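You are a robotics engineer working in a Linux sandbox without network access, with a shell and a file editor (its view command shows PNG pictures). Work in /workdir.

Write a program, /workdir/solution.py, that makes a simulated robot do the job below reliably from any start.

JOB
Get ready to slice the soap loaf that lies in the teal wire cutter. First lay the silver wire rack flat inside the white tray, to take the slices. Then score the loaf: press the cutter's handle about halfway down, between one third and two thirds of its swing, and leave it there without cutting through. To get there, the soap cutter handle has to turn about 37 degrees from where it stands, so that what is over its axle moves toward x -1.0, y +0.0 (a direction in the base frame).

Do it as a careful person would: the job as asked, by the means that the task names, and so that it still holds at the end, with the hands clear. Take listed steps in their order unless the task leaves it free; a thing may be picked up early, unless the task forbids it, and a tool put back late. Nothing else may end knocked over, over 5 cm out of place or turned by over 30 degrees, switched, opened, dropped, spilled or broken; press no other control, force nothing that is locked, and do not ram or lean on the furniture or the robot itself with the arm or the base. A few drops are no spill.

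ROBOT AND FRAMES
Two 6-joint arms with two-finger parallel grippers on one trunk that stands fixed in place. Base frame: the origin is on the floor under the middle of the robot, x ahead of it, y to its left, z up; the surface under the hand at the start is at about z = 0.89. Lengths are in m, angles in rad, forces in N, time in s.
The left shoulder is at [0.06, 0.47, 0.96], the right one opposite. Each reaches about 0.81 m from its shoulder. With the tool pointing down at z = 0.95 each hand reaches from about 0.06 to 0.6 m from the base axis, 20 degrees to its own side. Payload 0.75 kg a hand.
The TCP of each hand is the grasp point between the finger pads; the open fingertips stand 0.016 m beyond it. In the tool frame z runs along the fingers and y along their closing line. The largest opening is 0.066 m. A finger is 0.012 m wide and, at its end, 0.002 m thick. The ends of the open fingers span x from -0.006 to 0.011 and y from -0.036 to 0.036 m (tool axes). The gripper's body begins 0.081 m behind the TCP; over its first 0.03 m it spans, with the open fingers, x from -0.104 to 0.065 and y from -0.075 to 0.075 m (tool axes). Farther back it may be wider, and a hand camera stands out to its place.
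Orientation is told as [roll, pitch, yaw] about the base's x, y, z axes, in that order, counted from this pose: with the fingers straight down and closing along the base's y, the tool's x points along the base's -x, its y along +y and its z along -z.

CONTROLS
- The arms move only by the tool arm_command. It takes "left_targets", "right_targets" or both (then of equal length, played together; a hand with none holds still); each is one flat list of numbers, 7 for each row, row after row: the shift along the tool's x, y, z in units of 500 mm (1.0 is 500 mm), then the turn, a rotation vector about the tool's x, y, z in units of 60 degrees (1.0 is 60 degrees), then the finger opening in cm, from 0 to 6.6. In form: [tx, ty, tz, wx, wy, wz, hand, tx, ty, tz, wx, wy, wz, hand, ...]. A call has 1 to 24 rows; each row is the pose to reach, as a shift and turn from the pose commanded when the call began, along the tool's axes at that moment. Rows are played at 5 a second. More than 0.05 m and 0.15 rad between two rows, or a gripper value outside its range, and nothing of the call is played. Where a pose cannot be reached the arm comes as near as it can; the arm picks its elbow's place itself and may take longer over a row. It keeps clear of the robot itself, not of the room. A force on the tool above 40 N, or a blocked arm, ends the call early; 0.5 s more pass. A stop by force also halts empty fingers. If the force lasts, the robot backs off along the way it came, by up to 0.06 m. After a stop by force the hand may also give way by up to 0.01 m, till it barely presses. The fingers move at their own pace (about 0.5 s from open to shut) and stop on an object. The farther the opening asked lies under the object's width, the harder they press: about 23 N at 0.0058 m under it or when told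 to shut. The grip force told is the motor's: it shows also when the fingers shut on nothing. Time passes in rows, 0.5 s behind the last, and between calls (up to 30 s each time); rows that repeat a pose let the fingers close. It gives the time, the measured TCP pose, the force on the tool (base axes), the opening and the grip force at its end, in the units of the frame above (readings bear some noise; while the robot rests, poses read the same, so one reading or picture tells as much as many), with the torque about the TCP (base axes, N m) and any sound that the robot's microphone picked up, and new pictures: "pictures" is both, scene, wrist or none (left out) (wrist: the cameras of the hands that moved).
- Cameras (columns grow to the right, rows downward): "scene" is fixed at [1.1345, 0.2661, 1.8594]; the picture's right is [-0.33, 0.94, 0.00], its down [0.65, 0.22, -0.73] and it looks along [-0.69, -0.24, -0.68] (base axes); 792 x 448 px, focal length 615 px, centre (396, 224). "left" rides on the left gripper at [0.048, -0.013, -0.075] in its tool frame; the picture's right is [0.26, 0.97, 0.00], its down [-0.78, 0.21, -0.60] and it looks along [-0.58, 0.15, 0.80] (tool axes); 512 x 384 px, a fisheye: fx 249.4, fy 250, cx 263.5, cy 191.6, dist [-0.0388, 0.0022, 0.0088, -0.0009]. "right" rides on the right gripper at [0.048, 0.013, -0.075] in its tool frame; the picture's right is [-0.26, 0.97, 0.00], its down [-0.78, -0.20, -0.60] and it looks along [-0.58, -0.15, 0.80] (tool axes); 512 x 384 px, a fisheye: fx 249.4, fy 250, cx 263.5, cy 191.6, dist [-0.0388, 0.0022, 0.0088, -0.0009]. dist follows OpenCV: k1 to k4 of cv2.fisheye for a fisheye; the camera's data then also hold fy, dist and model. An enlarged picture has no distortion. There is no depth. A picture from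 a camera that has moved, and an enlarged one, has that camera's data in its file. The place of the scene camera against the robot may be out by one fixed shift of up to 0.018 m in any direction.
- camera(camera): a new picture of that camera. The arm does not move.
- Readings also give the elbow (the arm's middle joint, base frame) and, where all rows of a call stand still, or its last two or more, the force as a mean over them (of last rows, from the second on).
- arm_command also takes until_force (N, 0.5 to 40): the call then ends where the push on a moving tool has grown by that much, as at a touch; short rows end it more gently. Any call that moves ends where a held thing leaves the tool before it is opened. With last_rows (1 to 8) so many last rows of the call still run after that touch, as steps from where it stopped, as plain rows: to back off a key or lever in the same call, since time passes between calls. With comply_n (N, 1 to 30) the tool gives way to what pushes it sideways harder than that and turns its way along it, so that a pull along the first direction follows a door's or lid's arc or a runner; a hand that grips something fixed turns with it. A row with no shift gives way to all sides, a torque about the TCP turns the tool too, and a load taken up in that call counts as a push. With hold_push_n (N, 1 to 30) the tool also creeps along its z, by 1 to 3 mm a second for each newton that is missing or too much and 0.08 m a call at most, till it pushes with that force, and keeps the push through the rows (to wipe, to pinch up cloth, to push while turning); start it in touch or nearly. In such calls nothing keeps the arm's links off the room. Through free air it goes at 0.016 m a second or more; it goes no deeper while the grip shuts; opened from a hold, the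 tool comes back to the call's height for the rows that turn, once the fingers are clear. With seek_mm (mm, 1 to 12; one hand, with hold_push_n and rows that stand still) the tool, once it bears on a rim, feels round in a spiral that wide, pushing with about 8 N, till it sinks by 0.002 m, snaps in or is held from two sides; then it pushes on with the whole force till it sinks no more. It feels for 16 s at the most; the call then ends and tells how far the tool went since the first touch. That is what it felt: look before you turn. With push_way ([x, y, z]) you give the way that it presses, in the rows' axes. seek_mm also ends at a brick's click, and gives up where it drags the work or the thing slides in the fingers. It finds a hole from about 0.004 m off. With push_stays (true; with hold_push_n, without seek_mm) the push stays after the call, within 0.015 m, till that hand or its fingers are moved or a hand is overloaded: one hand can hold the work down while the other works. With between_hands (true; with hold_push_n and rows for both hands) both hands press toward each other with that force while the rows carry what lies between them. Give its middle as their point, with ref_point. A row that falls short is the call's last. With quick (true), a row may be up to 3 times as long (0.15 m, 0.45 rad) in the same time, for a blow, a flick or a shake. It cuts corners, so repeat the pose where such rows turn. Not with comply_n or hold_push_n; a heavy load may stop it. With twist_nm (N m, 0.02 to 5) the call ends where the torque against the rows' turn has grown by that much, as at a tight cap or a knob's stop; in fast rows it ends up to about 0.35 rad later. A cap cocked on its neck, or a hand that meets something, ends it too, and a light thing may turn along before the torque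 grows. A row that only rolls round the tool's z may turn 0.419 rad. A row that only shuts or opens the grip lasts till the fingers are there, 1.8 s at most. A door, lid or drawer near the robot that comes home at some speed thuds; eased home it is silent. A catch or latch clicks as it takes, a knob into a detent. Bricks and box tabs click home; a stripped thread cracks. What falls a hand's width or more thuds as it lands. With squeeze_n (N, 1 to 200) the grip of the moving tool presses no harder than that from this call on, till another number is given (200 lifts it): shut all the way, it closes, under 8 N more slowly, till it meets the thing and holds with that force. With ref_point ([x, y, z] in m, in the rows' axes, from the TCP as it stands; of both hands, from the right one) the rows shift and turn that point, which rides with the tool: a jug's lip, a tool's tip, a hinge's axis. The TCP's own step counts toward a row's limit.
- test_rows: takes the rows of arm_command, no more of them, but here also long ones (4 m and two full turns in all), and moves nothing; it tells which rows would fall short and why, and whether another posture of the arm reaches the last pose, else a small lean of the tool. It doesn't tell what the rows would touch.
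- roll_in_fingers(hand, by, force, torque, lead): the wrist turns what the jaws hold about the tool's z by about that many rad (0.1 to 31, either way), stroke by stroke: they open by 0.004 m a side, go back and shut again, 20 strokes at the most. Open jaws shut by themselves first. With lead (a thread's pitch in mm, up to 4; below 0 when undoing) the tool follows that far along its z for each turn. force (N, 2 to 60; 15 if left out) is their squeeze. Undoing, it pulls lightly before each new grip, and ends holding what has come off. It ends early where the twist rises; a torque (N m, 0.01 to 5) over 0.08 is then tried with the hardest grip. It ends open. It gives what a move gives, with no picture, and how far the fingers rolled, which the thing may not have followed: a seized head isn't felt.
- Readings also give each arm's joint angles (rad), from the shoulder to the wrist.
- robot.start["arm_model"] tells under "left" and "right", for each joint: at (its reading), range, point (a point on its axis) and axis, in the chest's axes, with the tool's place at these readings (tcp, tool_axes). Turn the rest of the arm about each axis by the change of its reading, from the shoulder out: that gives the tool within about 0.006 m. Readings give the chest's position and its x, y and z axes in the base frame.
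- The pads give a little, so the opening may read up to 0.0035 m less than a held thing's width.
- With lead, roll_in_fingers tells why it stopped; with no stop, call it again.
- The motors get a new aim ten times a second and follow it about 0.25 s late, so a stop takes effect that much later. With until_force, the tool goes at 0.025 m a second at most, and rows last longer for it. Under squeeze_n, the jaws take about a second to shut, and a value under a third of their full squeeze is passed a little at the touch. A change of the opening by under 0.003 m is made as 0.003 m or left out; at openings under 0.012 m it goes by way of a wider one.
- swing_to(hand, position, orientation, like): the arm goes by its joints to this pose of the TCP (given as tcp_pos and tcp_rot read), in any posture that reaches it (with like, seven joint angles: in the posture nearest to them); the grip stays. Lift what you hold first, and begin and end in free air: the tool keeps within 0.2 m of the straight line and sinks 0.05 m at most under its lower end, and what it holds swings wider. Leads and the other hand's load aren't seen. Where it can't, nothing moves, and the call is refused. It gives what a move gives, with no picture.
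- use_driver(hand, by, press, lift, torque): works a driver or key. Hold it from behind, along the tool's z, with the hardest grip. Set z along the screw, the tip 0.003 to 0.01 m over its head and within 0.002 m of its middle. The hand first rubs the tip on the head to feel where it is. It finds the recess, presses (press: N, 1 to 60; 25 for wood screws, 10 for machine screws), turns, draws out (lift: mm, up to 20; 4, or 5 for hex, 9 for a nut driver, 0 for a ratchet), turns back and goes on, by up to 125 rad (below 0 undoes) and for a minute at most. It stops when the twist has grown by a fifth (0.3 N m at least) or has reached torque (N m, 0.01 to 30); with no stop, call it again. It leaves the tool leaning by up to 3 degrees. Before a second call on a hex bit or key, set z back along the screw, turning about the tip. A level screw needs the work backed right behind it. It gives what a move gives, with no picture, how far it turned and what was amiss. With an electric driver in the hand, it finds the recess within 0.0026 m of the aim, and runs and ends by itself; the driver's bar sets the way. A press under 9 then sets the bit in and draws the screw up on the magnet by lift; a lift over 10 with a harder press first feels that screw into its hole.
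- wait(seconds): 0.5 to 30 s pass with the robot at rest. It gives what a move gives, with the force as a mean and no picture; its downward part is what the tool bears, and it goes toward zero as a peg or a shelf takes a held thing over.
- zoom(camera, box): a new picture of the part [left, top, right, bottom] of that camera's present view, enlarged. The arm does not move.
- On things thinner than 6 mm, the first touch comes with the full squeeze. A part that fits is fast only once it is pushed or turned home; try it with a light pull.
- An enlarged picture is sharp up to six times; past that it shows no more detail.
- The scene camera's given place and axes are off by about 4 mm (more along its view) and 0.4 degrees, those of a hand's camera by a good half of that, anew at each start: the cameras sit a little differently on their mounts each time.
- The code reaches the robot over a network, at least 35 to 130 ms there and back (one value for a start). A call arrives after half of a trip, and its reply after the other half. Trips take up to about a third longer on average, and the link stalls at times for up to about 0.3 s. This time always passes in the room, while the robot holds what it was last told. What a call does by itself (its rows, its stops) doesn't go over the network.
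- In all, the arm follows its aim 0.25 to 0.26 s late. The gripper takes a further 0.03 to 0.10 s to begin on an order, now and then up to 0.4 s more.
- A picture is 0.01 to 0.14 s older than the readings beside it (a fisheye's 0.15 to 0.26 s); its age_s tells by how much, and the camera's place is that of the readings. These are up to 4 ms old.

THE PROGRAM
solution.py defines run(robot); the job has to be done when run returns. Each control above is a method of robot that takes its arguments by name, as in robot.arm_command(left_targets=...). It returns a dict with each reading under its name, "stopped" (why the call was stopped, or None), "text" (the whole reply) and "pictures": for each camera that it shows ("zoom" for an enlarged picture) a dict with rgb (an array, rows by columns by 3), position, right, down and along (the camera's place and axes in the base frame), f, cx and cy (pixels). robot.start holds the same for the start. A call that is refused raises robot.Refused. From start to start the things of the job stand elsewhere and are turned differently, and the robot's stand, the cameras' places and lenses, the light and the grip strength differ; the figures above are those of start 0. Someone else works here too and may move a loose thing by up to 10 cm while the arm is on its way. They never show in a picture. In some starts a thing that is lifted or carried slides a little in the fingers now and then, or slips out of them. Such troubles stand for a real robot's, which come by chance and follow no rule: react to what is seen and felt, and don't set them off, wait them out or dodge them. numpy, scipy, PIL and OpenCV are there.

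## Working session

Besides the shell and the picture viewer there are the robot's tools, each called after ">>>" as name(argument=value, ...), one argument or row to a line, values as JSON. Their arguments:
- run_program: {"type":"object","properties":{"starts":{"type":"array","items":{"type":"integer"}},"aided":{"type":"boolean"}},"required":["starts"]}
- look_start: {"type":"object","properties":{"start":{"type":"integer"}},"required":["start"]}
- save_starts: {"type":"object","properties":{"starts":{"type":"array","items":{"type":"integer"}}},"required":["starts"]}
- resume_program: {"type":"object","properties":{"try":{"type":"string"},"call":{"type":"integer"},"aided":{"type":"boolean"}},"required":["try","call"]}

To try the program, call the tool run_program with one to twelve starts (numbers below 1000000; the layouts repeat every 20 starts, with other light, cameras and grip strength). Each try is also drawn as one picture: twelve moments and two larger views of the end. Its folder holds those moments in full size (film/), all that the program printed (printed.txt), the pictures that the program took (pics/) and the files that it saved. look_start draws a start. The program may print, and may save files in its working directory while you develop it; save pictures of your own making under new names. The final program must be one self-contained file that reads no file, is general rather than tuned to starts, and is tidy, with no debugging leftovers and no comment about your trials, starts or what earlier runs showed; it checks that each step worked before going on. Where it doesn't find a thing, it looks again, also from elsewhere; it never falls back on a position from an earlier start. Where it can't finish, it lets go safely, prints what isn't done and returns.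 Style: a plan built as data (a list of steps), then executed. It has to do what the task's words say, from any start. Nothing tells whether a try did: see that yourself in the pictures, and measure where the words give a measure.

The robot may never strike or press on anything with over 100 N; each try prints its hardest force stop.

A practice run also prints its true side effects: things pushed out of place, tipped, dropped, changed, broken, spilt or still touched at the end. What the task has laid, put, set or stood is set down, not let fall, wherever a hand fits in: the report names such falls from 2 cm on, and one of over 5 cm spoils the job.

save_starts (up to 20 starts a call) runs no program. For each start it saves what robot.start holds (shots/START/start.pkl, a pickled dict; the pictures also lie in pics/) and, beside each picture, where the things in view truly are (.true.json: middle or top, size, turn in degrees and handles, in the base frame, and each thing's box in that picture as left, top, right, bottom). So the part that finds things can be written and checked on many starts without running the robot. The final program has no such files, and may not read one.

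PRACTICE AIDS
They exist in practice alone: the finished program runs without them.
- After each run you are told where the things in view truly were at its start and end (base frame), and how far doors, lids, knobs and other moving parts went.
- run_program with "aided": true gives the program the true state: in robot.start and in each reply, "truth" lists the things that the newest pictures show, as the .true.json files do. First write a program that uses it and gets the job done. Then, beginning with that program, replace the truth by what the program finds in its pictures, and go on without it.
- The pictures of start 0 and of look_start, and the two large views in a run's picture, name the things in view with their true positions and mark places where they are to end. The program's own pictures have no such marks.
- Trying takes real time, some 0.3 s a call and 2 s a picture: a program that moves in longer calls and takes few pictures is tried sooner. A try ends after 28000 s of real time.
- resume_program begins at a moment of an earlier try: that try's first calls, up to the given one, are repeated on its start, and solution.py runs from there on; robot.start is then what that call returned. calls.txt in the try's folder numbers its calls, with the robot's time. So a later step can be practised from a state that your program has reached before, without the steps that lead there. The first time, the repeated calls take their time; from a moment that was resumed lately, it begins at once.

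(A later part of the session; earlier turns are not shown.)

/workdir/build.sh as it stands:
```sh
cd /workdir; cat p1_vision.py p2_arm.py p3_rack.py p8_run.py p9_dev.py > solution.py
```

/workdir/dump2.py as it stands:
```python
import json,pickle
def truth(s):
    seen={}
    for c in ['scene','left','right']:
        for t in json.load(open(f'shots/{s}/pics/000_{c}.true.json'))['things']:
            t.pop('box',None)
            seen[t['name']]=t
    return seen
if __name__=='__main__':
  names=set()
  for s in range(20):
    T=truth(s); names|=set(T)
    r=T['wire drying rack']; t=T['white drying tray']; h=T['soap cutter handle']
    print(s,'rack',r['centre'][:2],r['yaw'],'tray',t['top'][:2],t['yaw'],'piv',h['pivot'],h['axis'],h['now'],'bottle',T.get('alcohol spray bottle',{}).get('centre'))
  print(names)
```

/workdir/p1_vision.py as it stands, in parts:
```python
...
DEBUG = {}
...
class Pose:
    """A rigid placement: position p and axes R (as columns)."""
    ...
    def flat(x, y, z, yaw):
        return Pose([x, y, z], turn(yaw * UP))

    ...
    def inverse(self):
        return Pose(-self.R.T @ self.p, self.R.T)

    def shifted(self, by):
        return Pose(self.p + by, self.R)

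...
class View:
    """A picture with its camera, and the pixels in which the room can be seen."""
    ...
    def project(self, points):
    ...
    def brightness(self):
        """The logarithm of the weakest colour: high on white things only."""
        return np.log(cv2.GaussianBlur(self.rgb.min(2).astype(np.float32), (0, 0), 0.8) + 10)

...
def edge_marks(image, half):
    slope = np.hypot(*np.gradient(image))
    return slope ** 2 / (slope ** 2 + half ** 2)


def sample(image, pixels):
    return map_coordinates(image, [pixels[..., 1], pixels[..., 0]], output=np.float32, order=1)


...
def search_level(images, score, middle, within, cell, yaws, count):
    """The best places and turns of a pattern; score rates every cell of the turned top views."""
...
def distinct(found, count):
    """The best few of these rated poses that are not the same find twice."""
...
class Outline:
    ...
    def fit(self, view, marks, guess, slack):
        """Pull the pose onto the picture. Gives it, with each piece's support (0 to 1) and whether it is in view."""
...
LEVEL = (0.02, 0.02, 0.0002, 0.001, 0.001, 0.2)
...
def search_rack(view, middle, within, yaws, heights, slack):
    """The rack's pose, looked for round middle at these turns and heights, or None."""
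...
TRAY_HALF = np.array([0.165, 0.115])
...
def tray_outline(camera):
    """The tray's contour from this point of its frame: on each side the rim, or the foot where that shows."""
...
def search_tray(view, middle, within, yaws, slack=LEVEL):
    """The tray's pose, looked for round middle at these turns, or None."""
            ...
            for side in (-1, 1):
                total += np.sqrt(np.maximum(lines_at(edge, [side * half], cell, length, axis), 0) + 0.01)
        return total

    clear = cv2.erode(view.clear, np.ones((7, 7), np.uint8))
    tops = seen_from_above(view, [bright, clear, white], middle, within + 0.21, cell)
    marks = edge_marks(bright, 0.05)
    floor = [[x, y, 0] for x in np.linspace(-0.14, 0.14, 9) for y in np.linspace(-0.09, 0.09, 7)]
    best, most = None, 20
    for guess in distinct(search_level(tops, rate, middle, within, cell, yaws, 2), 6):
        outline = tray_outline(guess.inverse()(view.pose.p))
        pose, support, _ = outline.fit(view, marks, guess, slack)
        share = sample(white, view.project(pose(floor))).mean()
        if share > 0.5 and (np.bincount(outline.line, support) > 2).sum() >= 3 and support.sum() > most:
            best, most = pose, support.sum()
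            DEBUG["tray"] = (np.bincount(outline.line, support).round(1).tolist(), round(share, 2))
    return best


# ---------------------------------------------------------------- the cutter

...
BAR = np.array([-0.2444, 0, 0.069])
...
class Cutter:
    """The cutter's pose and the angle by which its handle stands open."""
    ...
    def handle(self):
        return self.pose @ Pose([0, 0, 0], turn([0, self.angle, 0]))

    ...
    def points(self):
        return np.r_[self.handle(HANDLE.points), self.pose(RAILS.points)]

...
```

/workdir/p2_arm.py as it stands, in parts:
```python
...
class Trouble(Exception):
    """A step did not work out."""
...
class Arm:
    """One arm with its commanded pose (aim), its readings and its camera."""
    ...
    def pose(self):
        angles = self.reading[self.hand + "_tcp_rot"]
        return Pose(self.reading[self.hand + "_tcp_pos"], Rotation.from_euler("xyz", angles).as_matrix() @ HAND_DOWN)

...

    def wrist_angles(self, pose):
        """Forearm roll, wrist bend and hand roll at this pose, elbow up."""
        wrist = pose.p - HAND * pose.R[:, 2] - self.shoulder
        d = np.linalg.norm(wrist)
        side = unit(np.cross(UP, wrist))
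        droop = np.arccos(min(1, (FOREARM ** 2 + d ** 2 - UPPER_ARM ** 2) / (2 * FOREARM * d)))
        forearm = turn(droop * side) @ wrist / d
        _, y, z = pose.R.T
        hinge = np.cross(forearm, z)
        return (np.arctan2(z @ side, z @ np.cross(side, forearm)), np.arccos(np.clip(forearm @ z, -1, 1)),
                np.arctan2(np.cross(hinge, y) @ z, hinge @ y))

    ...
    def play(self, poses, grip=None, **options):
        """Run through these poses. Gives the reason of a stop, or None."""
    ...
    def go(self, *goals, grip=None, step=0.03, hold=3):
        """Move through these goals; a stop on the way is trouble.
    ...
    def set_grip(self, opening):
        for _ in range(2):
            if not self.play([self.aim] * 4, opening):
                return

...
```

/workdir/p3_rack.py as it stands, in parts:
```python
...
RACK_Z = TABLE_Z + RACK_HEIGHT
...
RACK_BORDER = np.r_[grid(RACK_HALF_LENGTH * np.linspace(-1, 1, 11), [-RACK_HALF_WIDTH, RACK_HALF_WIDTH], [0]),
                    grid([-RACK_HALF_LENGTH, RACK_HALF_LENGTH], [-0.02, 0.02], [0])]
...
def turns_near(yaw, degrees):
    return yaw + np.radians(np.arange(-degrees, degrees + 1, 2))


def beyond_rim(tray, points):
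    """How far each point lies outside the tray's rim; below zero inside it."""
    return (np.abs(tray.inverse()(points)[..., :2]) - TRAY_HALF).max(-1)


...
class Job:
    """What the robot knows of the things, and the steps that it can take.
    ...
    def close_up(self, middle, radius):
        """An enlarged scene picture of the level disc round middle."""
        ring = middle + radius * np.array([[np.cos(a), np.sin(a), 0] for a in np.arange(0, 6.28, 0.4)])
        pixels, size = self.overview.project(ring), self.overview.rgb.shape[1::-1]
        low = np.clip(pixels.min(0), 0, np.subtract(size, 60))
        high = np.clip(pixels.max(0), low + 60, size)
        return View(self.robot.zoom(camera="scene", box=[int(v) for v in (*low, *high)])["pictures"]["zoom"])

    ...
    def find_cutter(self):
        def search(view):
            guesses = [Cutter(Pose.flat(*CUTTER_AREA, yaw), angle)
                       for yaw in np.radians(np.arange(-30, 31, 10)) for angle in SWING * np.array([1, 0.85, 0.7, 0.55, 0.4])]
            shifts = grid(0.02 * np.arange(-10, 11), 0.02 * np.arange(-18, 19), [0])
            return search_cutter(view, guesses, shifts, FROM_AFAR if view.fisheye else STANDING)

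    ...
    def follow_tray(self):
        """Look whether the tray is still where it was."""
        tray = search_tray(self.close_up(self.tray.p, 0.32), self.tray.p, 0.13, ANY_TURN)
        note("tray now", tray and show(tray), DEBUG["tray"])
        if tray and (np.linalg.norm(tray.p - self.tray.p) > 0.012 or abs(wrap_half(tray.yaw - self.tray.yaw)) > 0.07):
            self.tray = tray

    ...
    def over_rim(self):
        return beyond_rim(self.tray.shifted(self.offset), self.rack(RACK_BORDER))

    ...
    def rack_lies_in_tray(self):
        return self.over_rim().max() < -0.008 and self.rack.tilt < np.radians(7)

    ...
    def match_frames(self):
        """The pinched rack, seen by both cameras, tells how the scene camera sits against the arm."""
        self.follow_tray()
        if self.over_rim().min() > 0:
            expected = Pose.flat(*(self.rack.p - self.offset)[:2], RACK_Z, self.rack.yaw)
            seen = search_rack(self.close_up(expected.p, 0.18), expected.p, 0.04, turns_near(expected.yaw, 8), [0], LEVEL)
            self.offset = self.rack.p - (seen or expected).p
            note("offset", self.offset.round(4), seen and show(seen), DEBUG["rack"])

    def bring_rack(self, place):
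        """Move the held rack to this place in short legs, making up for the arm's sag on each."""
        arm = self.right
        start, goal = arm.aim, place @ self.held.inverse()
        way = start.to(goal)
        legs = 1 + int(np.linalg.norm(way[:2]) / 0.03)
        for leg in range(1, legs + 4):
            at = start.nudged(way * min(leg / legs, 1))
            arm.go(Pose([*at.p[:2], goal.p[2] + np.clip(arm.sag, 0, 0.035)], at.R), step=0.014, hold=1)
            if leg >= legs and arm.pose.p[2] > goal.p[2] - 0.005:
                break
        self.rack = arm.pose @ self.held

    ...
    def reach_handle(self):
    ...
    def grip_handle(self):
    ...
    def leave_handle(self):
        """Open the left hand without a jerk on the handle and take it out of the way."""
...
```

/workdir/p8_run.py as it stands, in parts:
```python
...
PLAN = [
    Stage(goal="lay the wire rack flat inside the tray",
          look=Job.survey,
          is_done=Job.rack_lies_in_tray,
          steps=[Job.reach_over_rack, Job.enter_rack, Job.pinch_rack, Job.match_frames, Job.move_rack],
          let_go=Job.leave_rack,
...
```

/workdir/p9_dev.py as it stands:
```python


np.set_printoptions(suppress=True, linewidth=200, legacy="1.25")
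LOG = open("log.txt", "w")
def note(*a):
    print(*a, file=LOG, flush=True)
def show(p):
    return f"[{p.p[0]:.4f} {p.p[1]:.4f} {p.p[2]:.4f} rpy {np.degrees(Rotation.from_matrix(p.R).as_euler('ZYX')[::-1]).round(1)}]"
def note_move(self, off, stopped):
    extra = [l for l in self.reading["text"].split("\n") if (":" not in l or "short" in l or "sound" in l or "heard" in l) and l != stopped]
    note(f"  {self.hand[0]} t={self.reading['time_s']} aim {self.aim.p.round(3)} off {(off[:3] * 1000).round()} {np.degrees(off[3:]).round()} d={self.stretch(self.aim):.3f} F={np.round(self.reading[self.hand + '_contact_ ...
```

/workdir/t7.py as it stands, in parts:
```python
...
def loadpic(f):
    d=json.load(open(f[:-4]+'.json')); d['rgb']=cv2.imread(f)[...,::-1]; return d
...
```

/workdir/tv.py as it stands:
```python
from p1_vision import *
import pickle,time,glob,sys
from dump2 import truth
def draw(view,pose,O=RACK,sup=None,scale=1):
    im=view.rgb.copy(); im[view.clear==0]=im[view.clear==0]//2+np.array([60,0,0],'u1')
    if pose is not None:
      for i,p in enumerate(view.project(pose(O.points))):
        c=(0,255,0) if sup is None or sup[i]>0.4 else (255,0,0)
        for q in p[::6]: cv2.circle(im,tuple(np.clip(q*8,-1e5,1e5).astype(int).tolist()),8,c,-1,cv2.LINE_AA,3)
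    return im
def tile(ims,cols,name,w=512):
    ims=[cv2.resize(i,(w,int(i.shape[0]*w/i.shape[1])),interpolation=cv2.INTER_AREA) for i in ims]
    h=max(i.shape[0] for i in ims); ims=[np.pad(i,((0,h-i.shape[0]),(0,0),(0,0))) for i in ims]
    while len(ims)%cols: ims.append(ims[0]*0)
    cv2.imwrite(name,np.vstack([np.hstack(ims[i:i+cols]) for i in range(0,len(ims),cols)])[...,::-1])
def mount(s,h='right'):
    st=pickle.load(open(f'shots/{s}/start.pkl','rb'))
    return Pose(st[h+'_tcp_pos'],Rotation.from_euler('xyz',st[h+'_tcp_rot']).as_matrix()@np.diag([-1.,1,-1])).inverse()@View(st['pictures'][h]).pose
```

```bash
cd /workdir && python - <<'E'
import re
s=open('p3_rack.py').read()

# frame matching judged in the scene camera's own frame
old=s[s.index("        self.follow_tray()\n        if self.over_rim().min() > 0:"):s.index("    def bring_rack")]
new='''        self.follow_tray()
        expected = Pose.flat(*(self.rack.p - self.offset)[:2], RACK_Z, self.rack.yaw)
        close = self.close_up(expected.p, 0.18)
        seen = search_rack(close, expected.p, 0.04, turns_near(expected.yaw, 8), [0], LEVEL) or expected
        if beyond_rim(self.tray, seen(RACK_BORDER)).min() > -0.006:  # only on the table is its height known
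            self.offset = self.rack.p - seen.p
            note("offset", self.offset.round(4), None if seen is expected else show(seen), DEBUG["rack"])

'''
s=s.replace(old,new)
s=s.replace("return self.over_rim().max() < -0.008 and","return self.over_rim().max() < -0.012 and")
s=s.replace('''            arm.go(Pose([*at.p[:2], goal.p[2] + np.clip(arm.sag, 0, 0.035)], at.R), step=0.014, hold=1)
''','''            sag = arm.sag_at(Pose([*at.p[:2], arm.aim.p[2]], at.R))
            arm.go(Pose([*at.p[:2], goal.p[2] + np.clip(sag, 0, 0.035)], at.R), step=0.014, hold=1)
''')
open('p3_rack.py','w').write(s)
s=open('p2_arm.py').read()
s=s.replace('''    def wrist_angles(self, pose):''','''    def sag_at(self, pose):
        """The sag to expect at this next aim: on the way in, the elbow's friction lets the hand sink."""
        stretch = self.stretch(pose)
        inward = stretch < self.stretch(self.aim) - 0.008
        return max(self.sag, 0.09 * (stretch - 0.35)) if inward else self.sag

    def wrist_angles(self, pose):''')
open('p2_arm.py','w').write(s)
E
cat > probe_handle.py <<'E'

_run = run
def run(robot):
    for hand in ("left", "right"):
        if hand not in robot.start.setdefault("pictures", {}):
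            robot.start["pictures"][hand] = robot.camera(camera=hand)["pictures"][hand]
    job = Job(robot)
    job.find_cutter(); job.reach_handle(); job.grip_handle()
    arm, cutter = job.left, job.cutter
    origin = arm.pose.p - cutter.handle(BAR)
    def angle_at(pose):
        x, _, z = cutter.pose.inverse()(pose.p - origin)
        return np.arctan2(z, -x) - np.arctan2(BAR[2], -BAR[0])
    a0 = angle_at(arm.aim)
    for k in range(11):
        arc = [Pose(origin + Cutter(cutter.pose, a0 - 0.035 * (2 * k + j)).handle(BAR), arm.aim.R) for j in (1, 2)]
        st = arm.play(arc)
        print(np.degrees([angle_at(arm.aim), angle_at(arm.pose)]).round(1), arm.reading["left_contact_force"], arm.width, round(arm.stretch(arm.aim), 3), bool(st))
    job.leave_handle()
E
cat p1_vision.py p2_arm.py p3_rack.py p8_run.py p9_dev.py probe_handle.py > solution.py
```

```text
(no output)
```

>>> resume_program(
  try="013_start19",
  call=83,
)

```text
start 19: the program ran to its end; ended at 186 s after 26 calls; force stops 2, the hardest at 40 N; side effects: none; picture: runs/014_start19/film.png
truly, at the start (base frame, m): wire drying rack middle [0.668, -0.293, 0.901], turned -76.0 degrees; white drying tray top [0.39, -0.3, 0.894], turned 90.0 degrees; soap cutter handle middle [0.636, 0.1, 1.049], turned to 74.0 degrees (shut 0.0, open 74.0); alcohol spray bottle trigger middle [0.38, -0.609, 1.07], turned to -0.0 degrees (shut 0.0, open 20.0); soap loaf middle [0.442, 0.504, 0.939], turned -166.0 degrees; alcohol spray bottle middle [0.38, -0.64, 1.002], turned -90.0 degrees; soap loaf middle [0.471, 0.411, 0.939], turned -166.0 degrees; drying tray middle [0.39, -0.3, 0.901], turned 90.0 degrees; scrap tub middle [0.4, 0.74, 0.93], turned 93.0 degrees
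truly, at the end (base frame, m): wire drying rack middle [0.389, -0.302, 0.905], turned -92.0 degrees; white drying tray top [0.39, -0.3, 0.894], turned 90.0 degrees; soap cutter handle middle [0.555, 0.1, 1.046], turned to 36.2 degrees (shut 0.0, open 74.0); alcohol spray bottle trigger middle [0.38, -0.609, 1.07], turned to -0.0 degrees (shut 0.0, open 20.0); alcohol spray bottle middle [0.38, -0.64, 1.002], turned -90.0 degrees; eleventh wire peg middle [0.44, 0.248, 1.07], turned to -0.0 degrees (shut 0.0, open 360.0); soap loaf middle [0.442, 0.504, 0.939], turned -166.0 degrees; tenth wire peg middle [0.44, 0.22, 1.07], turned to -0.0 degrees (shut 0.0, open 360.0); soap loaf middle [0.471, 0.411, 0.939], turned -166.0 degrees; ninth wire peg middle [0.44, 0.191, 1.07], turned to 0.0 degrees (shut 0.0, open 360.0); drying tray middle [0.39, -0.3, 0.901], turned 90.0 degrees; eighth wire peg middle [0.44, 0.163, 1.07], turned to -0.0 degrees (shut 0.0, open 360.0); seventh wire peg middle [0.44, 0.134, 1.07], turned to -0.0 degrees (shut 0.0, open 360.0); scrap tub middle [0.4, 0.74, 0.93], turned 93.0 degrees; sixth wire peg middle [0.44, 0.106, 1.07], turned to 0.0 degrees (shut 0.0, open 360.0); fifth wire peg middle [0.44, 0.077, 1.07], turned to 0.0 degrees (shut 0.0, open 360.0)
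truly, parts that move: soap cutter handle turns from 0 (shut) to 74 (open) degrees: 74 at the start, 36.2 to 74.6 on the way, 36.2 at the end; alcohol spray bottle trigger turns from 0 (shut) to 20 (open) degrees: -0 at the start, -0 to -0 on the way, -0 at the end; kitchen scale tare button slides from 0 (shut) to 2 (open) mm: -0 at the start, -0 to -0 on the way, -0 at the end; ninth wire peg turns from 0 (shut) to 360 (open) degrees: 0 at the start, 0 to 0 on the way, 0 at the end; tenth wire peg turns from 0 (shut) to 360 (open) degrees: -0 at the start, -0 to -0 on the way, -0 at the end; eighth wire peg turns from 0 (shut) to 360 (open) degrees: -0 at the start, -0 to -0 on the way, -0 at the end; eleventh wire peg turns from 0 (shut) to 360 (open) degrees: -0 at the start, -0 to -0 on the way, -0 at the end; seventh wire peg turns from 0 (shut) to 360 (open) degrees: -0 at the start, -0 to -0 on the way, -0 at the end
[71.8 73. ] [23.9, -12.8, 19.5] 0.0147 0.565 False
[67.8 68.9] [21.8, -11.0, 16.4] 0.0143 0.552 False
[63.8 65.1] [22.3, -11.3, 17.5] 0.0136 0.538 False
[59.8 61.2] [22.8, -12.0, 15.3] 0.013 0.524 False
[55.8 57.2] [22.2, -11.5, 14.1] 0.0123 0.51 False
[51.8 53.3] [22.4, -12.0, 14.4] 0.0117 0.496 False
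[47.8 49.4] [22.1, -13.2, 15.2] 0.011 0.481 False
[43.8 45.4] [24.5, -15.2, 15.1] 0.0103 0.466 False
[39.8 42. ] [28.0, -17.7, 14.8] 0.0106 0.451 False
[39. 39.] [-5.3, 5.2, -3.9] 0.0103 0.444 True
[36.7 36.7] [-7.4, 8.5, -1.1] 0.0106 0.43 True
```

```bash
cd /workdir && cat > probe_drop.py <<'E'

_run, _go, _init = run, Arm.go, Job.__init__
STATE = {"armed": True}
def init(self, robot):
    _init(self, robot); STATE["job"] = self
def go(self, *goals, **options):
    _go(self, *goals, **options)
    job = STATE["job"]
    if STATE["armed"] and self.hand == "right" and job.held is not None and job.pinch.lifts:
        centre = (self.pose @ job.held).p
        if beyond_rim(job.tray.shifted(job.offset), centre) < DROP_AT:
            STATE["armed"] = False
            note("DROP", centre.round(3), beyond_rim(job.tray.shifted(job.offset), centre))
            self.set_grip(0.008); self.set_grip(0)
            raise Trouble("dropped for the test")
Arm.go, Job.__init__ = go, init
def run(robot):
    robot.start.update({k: v for k, v in robot.wait(seconds=0.5).items() if k != "pictures"})
    for hand in ("left", "right"):
        if hand not in robot.start.setdefault("pictures", {}):
            robot.start["pictures"][hand] = robot.camera(camera=hand)["pictures"][hand]
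    del PLAN[1:]
    _run(robot)
E
cat > mkdrop.sh <<'E'
cd /workdir; cat p1_vision.py p2_arm.py p3_rack.py p8_run.py p9_dev.py probe_drop.py > solution.py; echo "DROP_AT = $1" >> solution.py
E
sh mkdrop.sh 0.015
```

```text
(no output)
```

>>> resume_program(
  try="012_start10",
  call=1,
)

```text
start 10: the program ran to its end; ended at 117 s after 71 calls; force stops 0; side effects: none; picture: runs/015_start10/film.png
truly, at the start (base frame, m): wire drying rack middle [0.592, -0.219, 0.901], turned -96.0 degrees; white drying tray top [0.363, -0.239, 0.894], turned 96.0 degrees; soap cutter handle middle [0.636, 0.15, 1.049], turned to 74.0 degrees (shut 0.0, open 74.0); alcohol spray bottle trigger middle [0.38, -0.559, 1.07], turned to -0.0 degrees (shut 0.0, open 20.0); alcohol spray bottle middle [0.38, -0.59, 1.002], turned -90.0 degrees; soap loaf middle [0.442, 0.554, 0.939], turned -166.0 degrees; soap loaf middle [0.471, 0.461, 0.939], turned -166.0 degrees; drying tray middle [0.363, -0.239, 0.901], turned 96.0 degrees; scrap tub middle [0.4, 0.79, 0.93], turned 93.0 degrees; soap loaf middle [0.519, 0.153, 0.954], turned 90.0 degrees
truly, at the end (base frame, m): wire drying rack middle [0.365, -0.241, 0.905], turned -83.0 degrees; white drying tray top [0.363, -0.239, 0.894], turned 96.0 degrees; soap cutter handle middle [0.636, 0.15, 1.049], turned to 74.0 degrees (shut 0.0, open 74.0); alcohol spray bottle trigger middle [0.38, -0.559, 1.07], turned to -0.0 degrees (shut 0.0, open 20.0); alcohol spray bottle middle [0.38, -0.59, 1.002], turned -90.0 degrees; soap loaf middle [0.442, 0.554, 0.939], turned -166.0 degrees; soap loaf middle [0.471, 0.461, 0.939], turned -166.0 degrees; drying tray middle [0.363, -0.239, 0.901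], turned 96.0 degrees; scrap tub middle [0.4, 0.79, 0.93], turned 93.0 degrees; soap loaf middle [0.519, 0.153, 0.954], turned 90.0 degrees
truly, parts that move: soap cutter handle turns from 0 (shut) to 74 (open) degrees: 74 at the start, 74 to 74 on the way, 74 at the end; alcohol spray bottle trigger turns from 0 (shut) to 20 (open) degrees: -0 at the start, -0 to -0 on the way, -0 at the end; first wire peg turns from 0 (shut) to 360 (open) degrees: 0 at the start, 0 to 0 on the way, 0 at the end
Trouble: dropped for the test
Done: lay the wire rack flat inside the tray
```

```bash
cd /workdir && python summ.py 015; grep -n -A32 "^DROP" runs/015_start10/log.txt | cut -c1-190; grep -B12 "^DROP" runs/015_start10/log.txt | cut -c1-190
```

```text
015_start10 rim0.194 
   [True,-1,0,-9,6,-1] n=3 w=0.0014 bite=7.7 off[-6,14,0] z: 33 35 !!dropped for the test rim0.021 
   [True,-1,0,0,0,-1] n=3 w=0.0014 bite=8.3 h32 h3 h1 h-1 rim-0.037 end  74.6 (0.78, 0.92)
43:DROP [ 0.469 -0.237  0.947] -0.008354705086318151
44-  r t=45.8 aim [ 0.467 -0.233  0.971] off [  1.  -1. -15.] [-1.  2.  0.] d=0.510 F=[17.  8.  0.] w=0.007 
45-  r t=47.5 aim [ 0.467 -0.233  0.971] off [  1.  -1. -15.] [-1.  2.  0.] d=0.510 F=[17.  9.  2.] w=0.0 
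46-TROUBLE dropped for the test
47-  r t=49.1 aim [ 0.467 -0.233  0.971] off [  1.  -1. -14.] [-1.  2.  0.] d=0.510 F=[11.  4. -1.] w=0.0099 
48-  r t=50.8 aim [ 0.47  -0.241  1.016] off [ -0.  -1. -19.] [-1.  2.  0.] d=0.529 F=[-1.  1. -8.] w=0.0099 
49-  r t=56.2 aim [ 0.328 -0.366  1.178] off [ 4.  8. -1.] [-1.  0.  0.] d=0.508 F=[11.  6.  8.] w=0.0099 
50-  r t=57.8 aim [ 0.301 -0.47   1.193] off [ 5.  4. -1.] [-0.  0.  0.] d=0.496 F=[11.  2.  9.] w=0.0099 
51-cutter [0.6048 0.1370 0.9320 rpy [ 0.   0.  -0.2]] 74.7 (0.8, 0.95)
52-tray [0.3678 -0.2490 0.9110 rpy [ 0.   0.  95.9]] [0.3858 -0.2469 0.9110 rpy [-0.  0. 96.]] ([9.2, 7.1, 8.7, 14.0], 0.96)
53-rack in scene [0.4656 -0.2448 0.9107 rpy [ 12.4   1.8 -85.4]] (77.3, 118, 15.1, 22) beyond rim 0.021
54-== reach_over_rack
55-plan (True, -1, 0, 0, 0, -1, 0.09, 0.075) [0.3799 -0.2333 0.9147 rpy [ 0.  0. 96.]]
56-  r t=69.8 aim [ 0.426 -0.231  1.046] off [-3. -2. -1.] [-1.  0. -0.] d=0.486 F=[-11.  -8.  -6.] w=0.0661 
57-  r t=71.2 aim [ 0.449 -0.23   1.028] off [-3. -1. -1.] [-1.  0. -0.] d=0.493 F=[-12.  -8.  -4.] w=0.0661 
58-rack [0.4543 -0.2438 0.9263 rpy [ 15.    1.5 -85.2]] (68.1, 71, 8.7, 9)
59-plan (True, -1, 0, 0, 0, -1, 0.089, 0.075) [0.3799 -0.2333 0.9147 rpy [ 0.  0. 96.]]
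60-  r t=74.3 aim [ 0.442 -0.242  1.013] off [  1.   2. -11.] [-1.  1.  0.] d=0.467 F=[13. 10.  4.] w=0.0661 
61-rack [0.4549 -0.2435 0.9259 rpy [ 15.4   1.3 -85.4]] (72.5, 77, 10.8, 11)
62-plan (True, -1, 0, 0, 0, -1, 0.09, 0.075) [0.3799 -0.2333 0.9147 rpy [ 0.  0. 96.]]
63-== enter_rack
64-  r t=77.9 aim [ 0.445 -0.241  0.96 ] off [1. 0. 4.] [-0. -0.  0.] d=0.443 F=[1. 1. 6.] w=0.013 
65-rack [0.4552 -0.2446 0.9256 rpy [ 15.1   1.  -83.8]] (33.2, 40, 4.7, 5)
66-   miss [ 1.8  4.3 29. ] lean [  0.  -0. -89.]
67-  r t=81.1 aim [ 0.445 -0.243  0.945] off [1. 1. 3.] [-0. -0.  0.] d=0.436 F=[2. 1. 6.] w=0.013 
68-rack [0.4560 -0.2431 0.9265 rpy [ 15.5   0.9 -85.7]] (35.7, 41, 4.0, 4)
69-   miss [-0.4 -1.4 13.2] lean [ -0.   0. -90.]
70-  r t=84.4 aim [ 0.45  -0.242  0.932] off [1. 1. 2.] [-0.  0.  0.] d=0.435 F=[-2. -0.  5.] w=0.013 
71-rack [0.4563 -0.2413 0.9267 rpy [ 14.7   0.6 -85.8]] (33.0, 37, 2.8, 3)
72-   miss [-1.6 -1.  -0.3] lean [ -0.  -1. -89.]
73-== pinch_rack
74-  r t=87.8 aim [ 0.45  -0.242  0.932] off [2. 1. 2.] [-0. -0.  0.] d=0.435 F=[3. 3. 9.] w=0.0014 
75-   hold [0.4567 -0.2433 0.9264 rpy [ 15.3   0.6 -85.1]] (21.9, 22, 0.0, 0)
== move_rack
  r t=35.4 aim [ 0.587 -0.214  0.955] off [-0.  2. -5.] [-1.  0.  0.] d=0.602 F=[6. 3. 4.] w=0.0014 
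  r t=36.4 aim [ 0.585 -0.215  0.96 ] off [ 1.  1. -7.] [-1.  0.  0.] d=0.602 F=[-18.  -7.  -5.] w=0.0014 
   hold [0.5875 -0.2161 0.9432 rpy [ -0.    0.1 -95.9]] (21.8, 22, 0.0, 0)
   slid [-0.   0.2 -0.3] [ 1.  -0.9 -0.7] 0.0014
  r t=38.5 aim [ 0.562 -0.221  0.975] off [ -0.   0. -24.] [-2.  2. -0.] d=0.589 F=[33. 14.  4.] w=0.0014 
  r t=39.8 aim [ 0.54  -0.227  0.978] off [  1.   0. -21.] [-1.  2. -0.] d=0.572 F=[29. 12.  4.] w=0.0014 
  r t=41.0 aim [ 0.517 -0.233  0.975] off [  1.  -0. -19.] [-2.  2. -0.] d=0.553 F=[24. 11.  3.] w=0.0014 
   hold [0.5200 -0.2347 0.9460 rpy [ -3.   -0.9 -84.5]] (21.8, 22, 0.0, 0)
   slid [-0.1 -0.4 -0. ] [-0.  -0.5  0. ] 0.0014
  r t=43.0 aim [ 0.492 -0.233  0.974] off [  1.  -1. -17.] [-1.  2.  0.] d=0.531 F=[22. 10.  1.] w=0.0014 
  r t=44.2 aim [ 0.467 -0.233  0.971] off [  2.  -1. -16.] [-1.  2.  0.] d=0.510 F=[20.  9.  1.] w=0.0014 
DROP [ 0.469 -0.237  0.947] -0.008354705086318151
```

```bash
cd /workdir && ls runs/015_start10/pics | tr '\n' ' '; grep -n "^tray" runs/015_start10/log.txt; cat t7.py | head -40
```

```text
001_scene.json 001_scene.png 003_left.json 003_left.png 004_right.json 004_right.png 005_scene.json 005_scene.png 006_zoom.json 006_zoom.png 010_right.json 010_right.png 013_right.json 013_right.png 015_right.json 015_right.png 018_right.json 018_right.png 020_right.json 020_right.png 023_right.json 023_right.png 024_zoom.json 024_zoom.png 025_zoom.json 025_zoom.png 029_right.json 029_right.png 033_right.json 033_right.png 045_scene.json 045_scene.png 046_zoom.json 046_zoom.png 050_right.json 050_right.png 052_right.json 052_right.png 055_right.json 055_right.png 057_right.json 057_right.png 060_right.json 060_right.png 062_right.json 062_right.png 063_zoom.json 063_zoom.png 064_zoom.json 064_zoom.png 067_right.json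 067_right.png 071_right.json 071_right.png 074_right.json 074_right.png 075_zoom.json 075_zoom.png 086_scene.json 086_scene.png 087_zoom.json 087_zoom.png 2:tray [0.3674 -0.2490 0.9110 rpy [ 0.   0.  96.1]] [0.3673 -0.2491 0.9109 rpy [-0.   0.  95.9]] ([9.5, 8.3, 14.4, 10.4], 1.0)
29:tray now [0.3680 -0.2495 0.9109 rpy [-0.  -0.  95.7]] ([9.6, 9.1, 9.7, 9.5], 0.67)
52:tray [0.3678 -0.2490 0.9110 rpy [ 0.   0.  95.9]] [0.3858 -0.2469 0.9110 rpy [-0.  0. 96.]] ([9.2, 7.1, 8.7, 14.0], 0.96)
79:tray now [0.3683 -0.2495 0.9109 rpy [-0.   0.  96.1]] ([10.0, 6.9, 9.2, 11.5], 0.54)
92:tray now [0.3680 -0.2496 0.9109 rpy [-0.   0.  95.9]] ([9.8, 9.4, 14.4, 8.5], 0.72)
106:tray [0.3678 -0.2491 0.9110 rpy [ 0.   0.  96.1]] [0.3677 -0.2489 0.9109 rpy [-0.   0.  95.9]] ([9.5, 7.9, 14.4, 10.3], 0.94)
from tv import *
import json
def teal(view):
    r,g,b=np.moveaxis(cv2.GaussianBlur(view.rgb.astype(np.float32),(0,0),0.6),-1,0)
    return (g-r>0.13*g+4)&(b-r>0.45*(g-r))&(b-r<1.45*(g-r))
def loadpic(f):
    d=json.load(open(f[:-4]+'.json')); d['rgb']=cv2.imread(f)[...,::-1]; return d
if __name__=='__main__':
  ims=[]
  for s in range(20):
    v=View(pickle.load(open(f'shots/{s}/start.pkl','rb'))['pictures']['scene']); m=teal(v)
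    im=v.rgb//3; im[m]=v.rgb[m]; ims.append(im)
  for f in ['002_start0/pics/002_zoom','002_start0/pics/019_left','004_start13/pics/003_left','004_start13/pics/006_left','004_start13/pics/009_left','004_start13/pics/030_left','004_start13/pics/025_scene','004_start13/pics/032_scene']:
    v=View(loadpic('runs/'+f+'.png')); m=teal(v)
    im=v.rgb//3; im[m]=v.rgb[m]; ims.append(cv2.resize(im,(792,448)))
  tile(ims,5,'m0.png',396)
```

```bash
cd /workdir && cat tv.py | head -30; cat > t11.py <<'E'
from t7 import *
v=View(loadpic('runs/015_start10/pics/046_zoom.png'))
im=cv2.resize(v.rgb,None,fx=1.5,fy=1.5)
for p,c in [(Pose.flat(0.3678,-0.249,0.911,np.radians(95.9)),(0,255,0)),(Pose.flat(0.3858,-0.2469,0.911,np.radians(96)),(255,0,0))]:
    o=tray_outline(p.inverse()(v.pose.p))
    for q in v.project(p(o.points[:,6])): cv2.circle(im,tuple(int(x) for x in (q+.5)*1.5),2,c,-1)
    pose,s,_=o.fit(v,edge_marks(v.brightness(),0.05),p,LEVEL); print(pose.p,np.bincount(o.line,s).round(1),s.sum())
cv2.imwrite('m1.png',im[...,::-1])
E
python t11.py
```

```text
from p1_vision import *
import pickle,time,glob,sys
from dump2 import truth
def draw(view,pose,O=RACK,sup=None,scale=1):
    im=view.rgb.copy(); im[view.clear==0]=im[view.clear==0]//2+np.array([60,0,0],'u1')
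    if pose is not None:
      for i,p in enumerate(view.project(pose(O.points))):
        c=(0,255,0) if sup is None or sup[i]>0.4 else (255,0,0)
        for q in p[::6]: cv2.circle(im,tuple(np.clip(q*8,-1e5,1e5).astype(int).tolist()),8,c,-1,cv2.LINE_AA,3)
    return im
def tile(ims,cols,name,w=512):
    ims=[cv2.resize(i,(w,int(i.shape[0]*w/i.shape[1])),interpolation=cv2.INTER_AREA) for i in ims]
    h=max(i.shape[0] for i in ims); ims=[np.pad(i,((0,h-i.shape[0]),(0,0),(0,0))) for i in ims]
    while len(ims)%cols: ims.append(ims[0]*0)
    cv2.imwrite(name,np.vstack([np.hstack(ims[i:i+cols]) for i in range(0,len(ims),cols)])[...,::-1])
def mount(s,h='right'):
    st=pickle.load(open(f'shots/{s}/start.pkl','rb'))
    return Pose(st[h+'_tcp_pos'],Rotation.from_euler('xyz',st[h+'_tcp_rot']).as_matrix()@np.diag([-1.,1,-1])).inverse()@View(st['pictures'][h]).pose
[ 0.36919413 -0.24863293  0.91096367] [ 9.5  7.6  4.3 14.4] 35.73074253419664
[ 0.38577674 -0.24694147  0.91095474] [ 9.2  7.1  8.7 14. ] 38.96858486507458
```

View /workdir/m1.png

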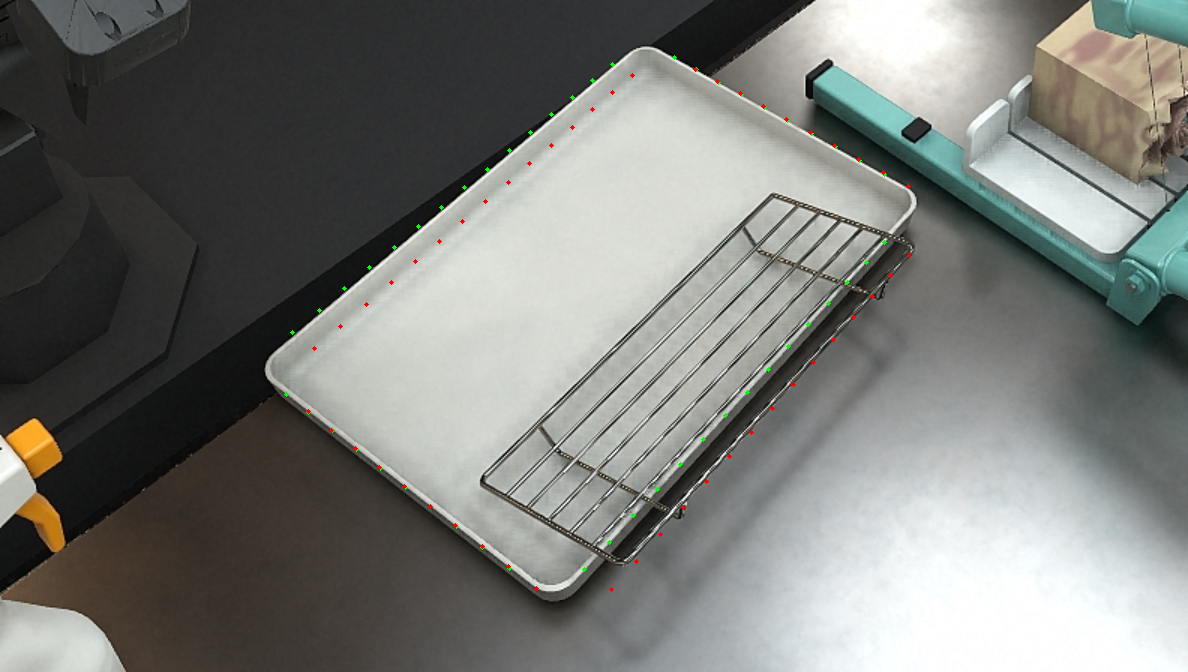

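```bash
cd /workdir && cp p1_vision.py p1_old.py && python - <<'E'
s=open('p1_vision.py').read()
old=s[s.index("    best, most = None, 20\n"):s.index("# ---------------------------------------------------------------- the cutter")]
new='''    best, most = None, -np.inf
    for guess in distinct(search_level(tops, rate, middle, within, cell, yaws, 2), 6):
        outline = tray_outline(guess.inverse()(view.pose.p))
        pose, support, _ = outline.fit(view, marks, guess, slack)
        bands = [outline.points[:, 6] * [*1 + by / TRAY_HALF, 1] for by in (-0.007, 0.007)]
        share, inside, outside = [sample(white, view.project(pose(points))).mean() for points in (floor, *bands)]
        rating = support.mean() + inside - outside
        if share > 0.5 and (np.bincount(outline.line, support) > 2).sum() >= 3 and support.sum() > 20 and rating > most:
            best, most = pose, rating
            DEBUG["tray"] = (np.bincount(outline.line, support).round(1).tolist(), round(share, 2), round(inside, 2), round(outside, 2))
    return best


'''
s=s.replace(old,new)
open('p1_vision.py','w').write(s)
E
cat > t12.py <<'E'
from t7 import *
import p1_old, p1_vision, re
from multiprocessing import Pool
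ANY=np.radians(np.arange(0,180,2))
def one(d):
    L=open(d+'/log.txt').read()
    m=re.search(r'^tray \[(\S+) (\S+) .*?rpy \[.*?(\S+?)\s*\]\]',L,re.M); p=np.array([float(m[1]),float(m[2]),0.911])
    out=[]
    for f in sorted(glob.glob(d+'/pics/*_zoom.png')+glob.glob(d+'/pics/*_scene.png')):
        pic=loadpic(f); v=View(pic)
        px=v.project(p+np.array([[.1,.15,0],[-.1,-.15,0],[.1,-.15,0],[-.1,.15,0]]))
        if (px<0).any() or (px>v.rgb.shape[1::-1]).any(): continue
        r=[]
        for M in (p1_old,p1_vision):
            t=M.search_tray(M.View(pic),p,0.13,ANY); r.append(None if t is None else (1000*(t.p-p)[:2]).round().astype(int).tolist())
        out.append(f.split('/')[-1][4]+str(r[0]).replace(' ','')+('' if r[0]==r[1] else '->'+str(r[1]).replace(' ','')))
    return d[5:]+' '+' '.join(out)
with Pool(4) as P:
    for l in P.map(one,sorted(glob.glob('runs/01[0-35]_start*'))): print(l)
E
OMP_NUM_THREADS=1 python t12.py
```

```text
010_start0 s[0,0] s[0,1] z[2,3] z[1,3] s[0,1] z[2,3] z[1,-1] z[1,2] s[0,1] z[2,3] s[0,1] s[0,0]
010_start1 s[0,0]->[1,0] s[4,0]->[3,0] z[9,-1] z[8,1] s[0,0]->[1,0] z[9,-1] z[8,1] z[8,1] s[4,1]->[1,0] z[9,-1] s[0,0]->[1,0] s[0,0]->[1,0]
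010_start11 s[0,0] s[0,0] z[2,3] s[0,0] z[2,3] z[0,1] s[0,0] z[2,3] s[1,0]->[0,0] s[1,0]->[0,0] s[0,0] s[0,0] s[1,0]
010_start5 s[1,0] s[0,0] z[1,2] z[0,2] s[0,0] z[1,2] z[0,1] z[1,1] z[1,1] s[1,0] z[1,2] s[1,0] s[0,0]
011_start2 s[0,0] s[0,0] z[2,2] z[1,1] s[0,0] z[2,2] z[1,1] z[-6,0] s[-6,-1] z[-4,1] s[-6,-1] s[-6,-1]
011_start3 s[0,0]->[-18,1] s[0,0]->[-18,1] z[-18,1] z[-17,1] z[-18,1] s[0,0]->[-18,1] z[-18,1] s[0,0]->[-18,1] s[0,0]->[-18,1]
011_start4 s[0,0]->[-15,5] s[0,0]->[-15,5] z[-14,2] z[34,123] s[-15,5] z[-14,2] z[-14,3] s[-15,5] z[-11,4] s[-15,5] s[-15,5]
011_start6 s[0,0] s[0,0] z[3,-1] z[2,-1] z[2,-1] s[0,0] z[3,-1] s[0,0] s[0,0]
011_start7 s[0,0] s[0,0] z[4,2] z[3,2] s[0,0] z[4,2] z[-15,43]->[2,45] z[-2,2] z[-2,2] s[0,0] z[4,2] s[0,0] s[0,0]
011_start8 s[0,0] s[0,0] z[3,1] z[2,0] s[0,0] z[3,1] z[2,0] z[1,0] s[0,0] z[3,1] s[0,0] s[0,0]
012_start10 s[0,0] s[0,0] z[0,0] z[1,-1] z[0,-1] s[0,0] z[0,0] s[0,0] s[0,0]
012_start11 s[0,0] s[0,0] z[2,3] s[1,0] z[2,3] z[0,1] z[-1,2] s[1,0]->[0,0] z[2,3] s[0,0] s[0,0]
012_start12 s[0,0] s[0,0] z[2,-4] s[0,0] z[1,-4] z[2,-3] z[2,-3] s[0,0] z[1,-4] s[0,0] s[0,0]
012_start13 s[0,0] s[0,0] z[2,-4] z[17,0]->[3,0] z[3,0] z[17,0]->[3,0] z[3,0] z[3,0] s[0,-1] z[2,-4] s[0,-1] s[0,0]->[0,-1]
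012_start14 s[2,0] s[0,0] z[6,3] z[5,1] s[2,0] z[6,3] s[2,0] s[2,0]
012_start9 s[0,0] s[0,0] z[1,-3] z[1,1] z[1,-2] s[0,0] z[1,-3] s[0,0] s[0,0]
013_start15 s[-3,0] s[-2,-1]->[-3,0] z[3,6]->[-1,5] z[4,5]->[0,5] s[-4,0] z[2,5]->[-1,4] z[-15,5]->[0,5] s[-3,0] z[3,5]->[-1,5] z[-15,5]->[0,5] z[4,6] z[2,3]->[3,2] s[-2,-1]->[-3,0] z[2,5]->[-1,5] s[-2,-1]->[-3,0] s[-5,-1]
013_start16 s[1,0]->[0,0] s[0,0] z[3,1] s[1,0]->[0,0] z[3,1] z[0,0]->[1,0] s[0,0] z[2,1] z[1,0] z[-2,1] s[0,0] z[3,1] s[0,0] s[1,0]->[0,0]
013_start17 s[0,0] s[0,0] z[3,0] z[2,1] s[0,0] z[3,0] z[2,1] z[2,1] s[0,0] z[3,0] s[0,0] s[0,0]
013_start18 s[0,0] s[0,0] z[4,3] z[1,2] z[2,1] s[0,0]->[0,1] z[5,3] s[0,0]->[0,1] s[2,20]->[1,0]
013_start19 s[0,0] s[0,0] z[0,3] z[-1,1] s[0,0]->[-2,0] z[0,3] s[0,0]->[-4,0] z[0,3] z[0,2] z[3,3] s[0,0] z[0,3] s[0,0] s[0,0]
015_start10 s[0,0] s[0,0] z[0,0] z[1,-1] s[0,0] z[18,2]->[2,0] z[1,0] z[1,-1] s[0,0] z[0,0]
```

```bash
cd /workdir && grep -n "^tray" runs/011_start4/log.txt runs/011_start7/log.txt | cut -c1-200; ls runs/011_start4/pics/*zoom.png runs/011_start7/pics/*zoom.png
```

```text
runs/011_start4/log.txt:2:tray [0.4148 -0.3364 0.9110 rpy [ 0.   0.  72.5]] [0.4009 -0.3340 0.9110 rpy [-0.   0.  72.2]] ([1.0, 8.9, 12.5, 9.0], 0.98)
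runs/011_start4/log.txt:29:tray now [0.4010 -0.3327 0.9110 rpy [-0.   0.  71.4]] ([3.7, 6.6, 8.2, 8.6], 0.72)
runs/011_start4/log.txt:40:tray [0.4000 -0.3316 0.9110 rpy [ 0.   0.  72.8]] [0.4042 -0.3323 0.9110 rpy [ 0.   0.  74.6]] ([6.1, 4.2, 10.7, 9.0], 1.0)
runs/011_start4/log.txt:67:tray now [0.4006 -0.3332 0.9110 rpy [-0.   0.  71.8]] ([2.4, 7.6, 10.4, 9.3], 0.72)
runs/011_start4/log.txt:99:tray [0.3999 -0.3316 0.9110 rpy [ 0.   0.  72.8]] [0.4018 -0.3299 0.9110 rpy [-0.   0.  72.4]] ([9.8, 1.1, 14.2, 8.4], 0.84)
runs/011_start7/log.txt:2:tray [0.4304 -0.3089 0.9110 rpy [ 0.   0.  88.3]] [0.4339 -0.3067 0.9110 rpy [ 0.  -0.  88.1]] ([9.9, 5.0, 6.8, 14.5], 1.0)
runs/011_start7/log.txt:32:tray now [0.4331 -0.3073 0.9110 rpy [ 0.  -0.  88.2]] ([6.6, 5.0, 4.4, 13.0], 0.65)
runs/011_start7/log.txt:55:tray [0.4304 -0.3089 0.9110 rpy [ 0.   0.  88.2]] [0.4339 -0.3067 0.9110 rpy [ 0.  -0.  88.1]] ([10.0, 5.1, 6.8, 14.5], 1.0)
runs/011_start7/log.txt:82:tray now [0.4317 -0.2655 0.9110 rpy [-0.   0.  89.5]] ([3.2, 6.3, 8.5, 7.9], 0.81)
runs/011_start7/log.txt:105:tray now [0.4288 -0.3072 0.9110 rpy [-0.   0.  88.1]] ([9.9, 5.6, 14.9, 4.2], 0.89)
runs/011_start7/log.txt:110:tray now [0.4351 -0.3073 0.9110 rpy [ 0.   0.  88.1]] ([10.0, 5.0, 14.7, 7.0], 0.81)
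runs/011_start7/log.txt:123:tray [0.4303 -0.3088 0.9110 rpy [ 0.   0.  88.2]] [0.4340 -0.3067 0.9110 rpy [ 0.  -0.  88.1]] ([9.9, 5.1, 6.8, 14.5], 0.97)
runs/011_start4/pics/002_zoom.png
runs/011_start4/pics/020_zoom.png
runs/011_start4/pics/021_zoom.png
runs/011_start4/pics/031_zoom.png
runs/011_start4/pics/048_zoom.png
runs/011_start4/pics/049_zoom.png
runs/011_start4/pics/076_zoom.png
runs/011_start7/pics/002_zoom.png
runs/011_start7/pics/022_zoom.png
runs/011_start7/pics/023_zoom.png
runs/011_start7/pics/043_zoom.png
runs/011_start7/pics/060_zoom.png
runs/011_start7/pics/061_zoom.png
runs/011_start7/pics/081_zoom.png
runs/011_start7/pics/086_zoom.png
runs/011_start7/pics/097_zoom.png
```

```bash
cd /workdir && cat > t11.py <<'E'
from t7 import *
ANY=np.radians(np.arange(0,180,2))
ims=[]
for f,p,yaw in [('011_start7/pics/060_zoom',(0.4339,-0.3067),88.1),('011_start7/pics/061_zoom',(0.4339,-0.3067),88.1),('011_start4/pics/020_zoom',(0.4009,-0.334),72.2),('011_start4/pics/021_zoom',(0.4009,-0.334),72.2)]:
    v=View(loadpic('runs/'+f+'.png')); im=v.rgb.copy()
    good=Pose.flat(*p,0.911,np.radians(yaw)); t=search_tray(v,good.p,0.13,ANY); print(f,t and t.p,DEBUG['tray'])
    for q,c in [(good,(0,255,0)),(t,(255,0,0))]:
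        if q is None: continue
        o=tray_outline(q.inverse()(v.pose.p))
        for u in v.project(q(o.points[:,6])): cv2.circle(im,tuple(int(x+.5) for x in u),2,c,-1)
        pose,s,_=o.fit(v,edge_marks(v.brightness(),0.05),q,LEVEL); print('   ',pose.p,np.bincount(o.line,s).round(1),s.sum())
    ims.append(im)
tile(ims,2,'m1.png',700)
E
python t11.py
```

```text
011_start7/pics/060_zoom [ 0.43166543 -0.26547767  0.91099076] ([3.2, 6.3, 8.5, 7.9], np.float32(0.81), np.float32(0.6), np.float32(0.16))
    [ 0.43284083 -0.30694857  0.91099698] [ 1.2  5.2  2.4 15. ] 23.69633523042893
    [ 0.43165776 -0.26548491  0.91098151] [3.2 6.3 8.6 7.9] 25.905550979449032
011_start7/pics/061_zoom None ([3.2, 6.3, 8.5, 7.9], np.float32(0.81), np.float32(0.6), np.float32(0.16))
    [ 0.42877016 -0.30646459  0.91099786] [ 0.7  2.3 10.3  0. ] 13.323846391995387
011_start4/pics/020_zoom [ 0.44841562 -0.21369076  0.91099314] ([3.5, 9.5, 11.5, 1.7], np.float32(0.74), np.float32(0.36), np.float32(0.06))
    [ 0.40085189 -0.33382556  0.91098307] [1.1 8.6 9.2 9.2] 28.128631351793327
    [ 0.44841317 -0.21368332  0.91098612] [ 3.5  9.5 11.5  1.7] 26.186195043502806
011_start4/pics/021_zoom None ([3.5, 9.5, 11.5, 1.7], np.float32(0.74), np.float32(0.36), np.float32(0.06))
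    [ 0.40062899 -0.33392578  0.91099991] [ 0.   1.  11.7  0. ] 12.7173060657477
```

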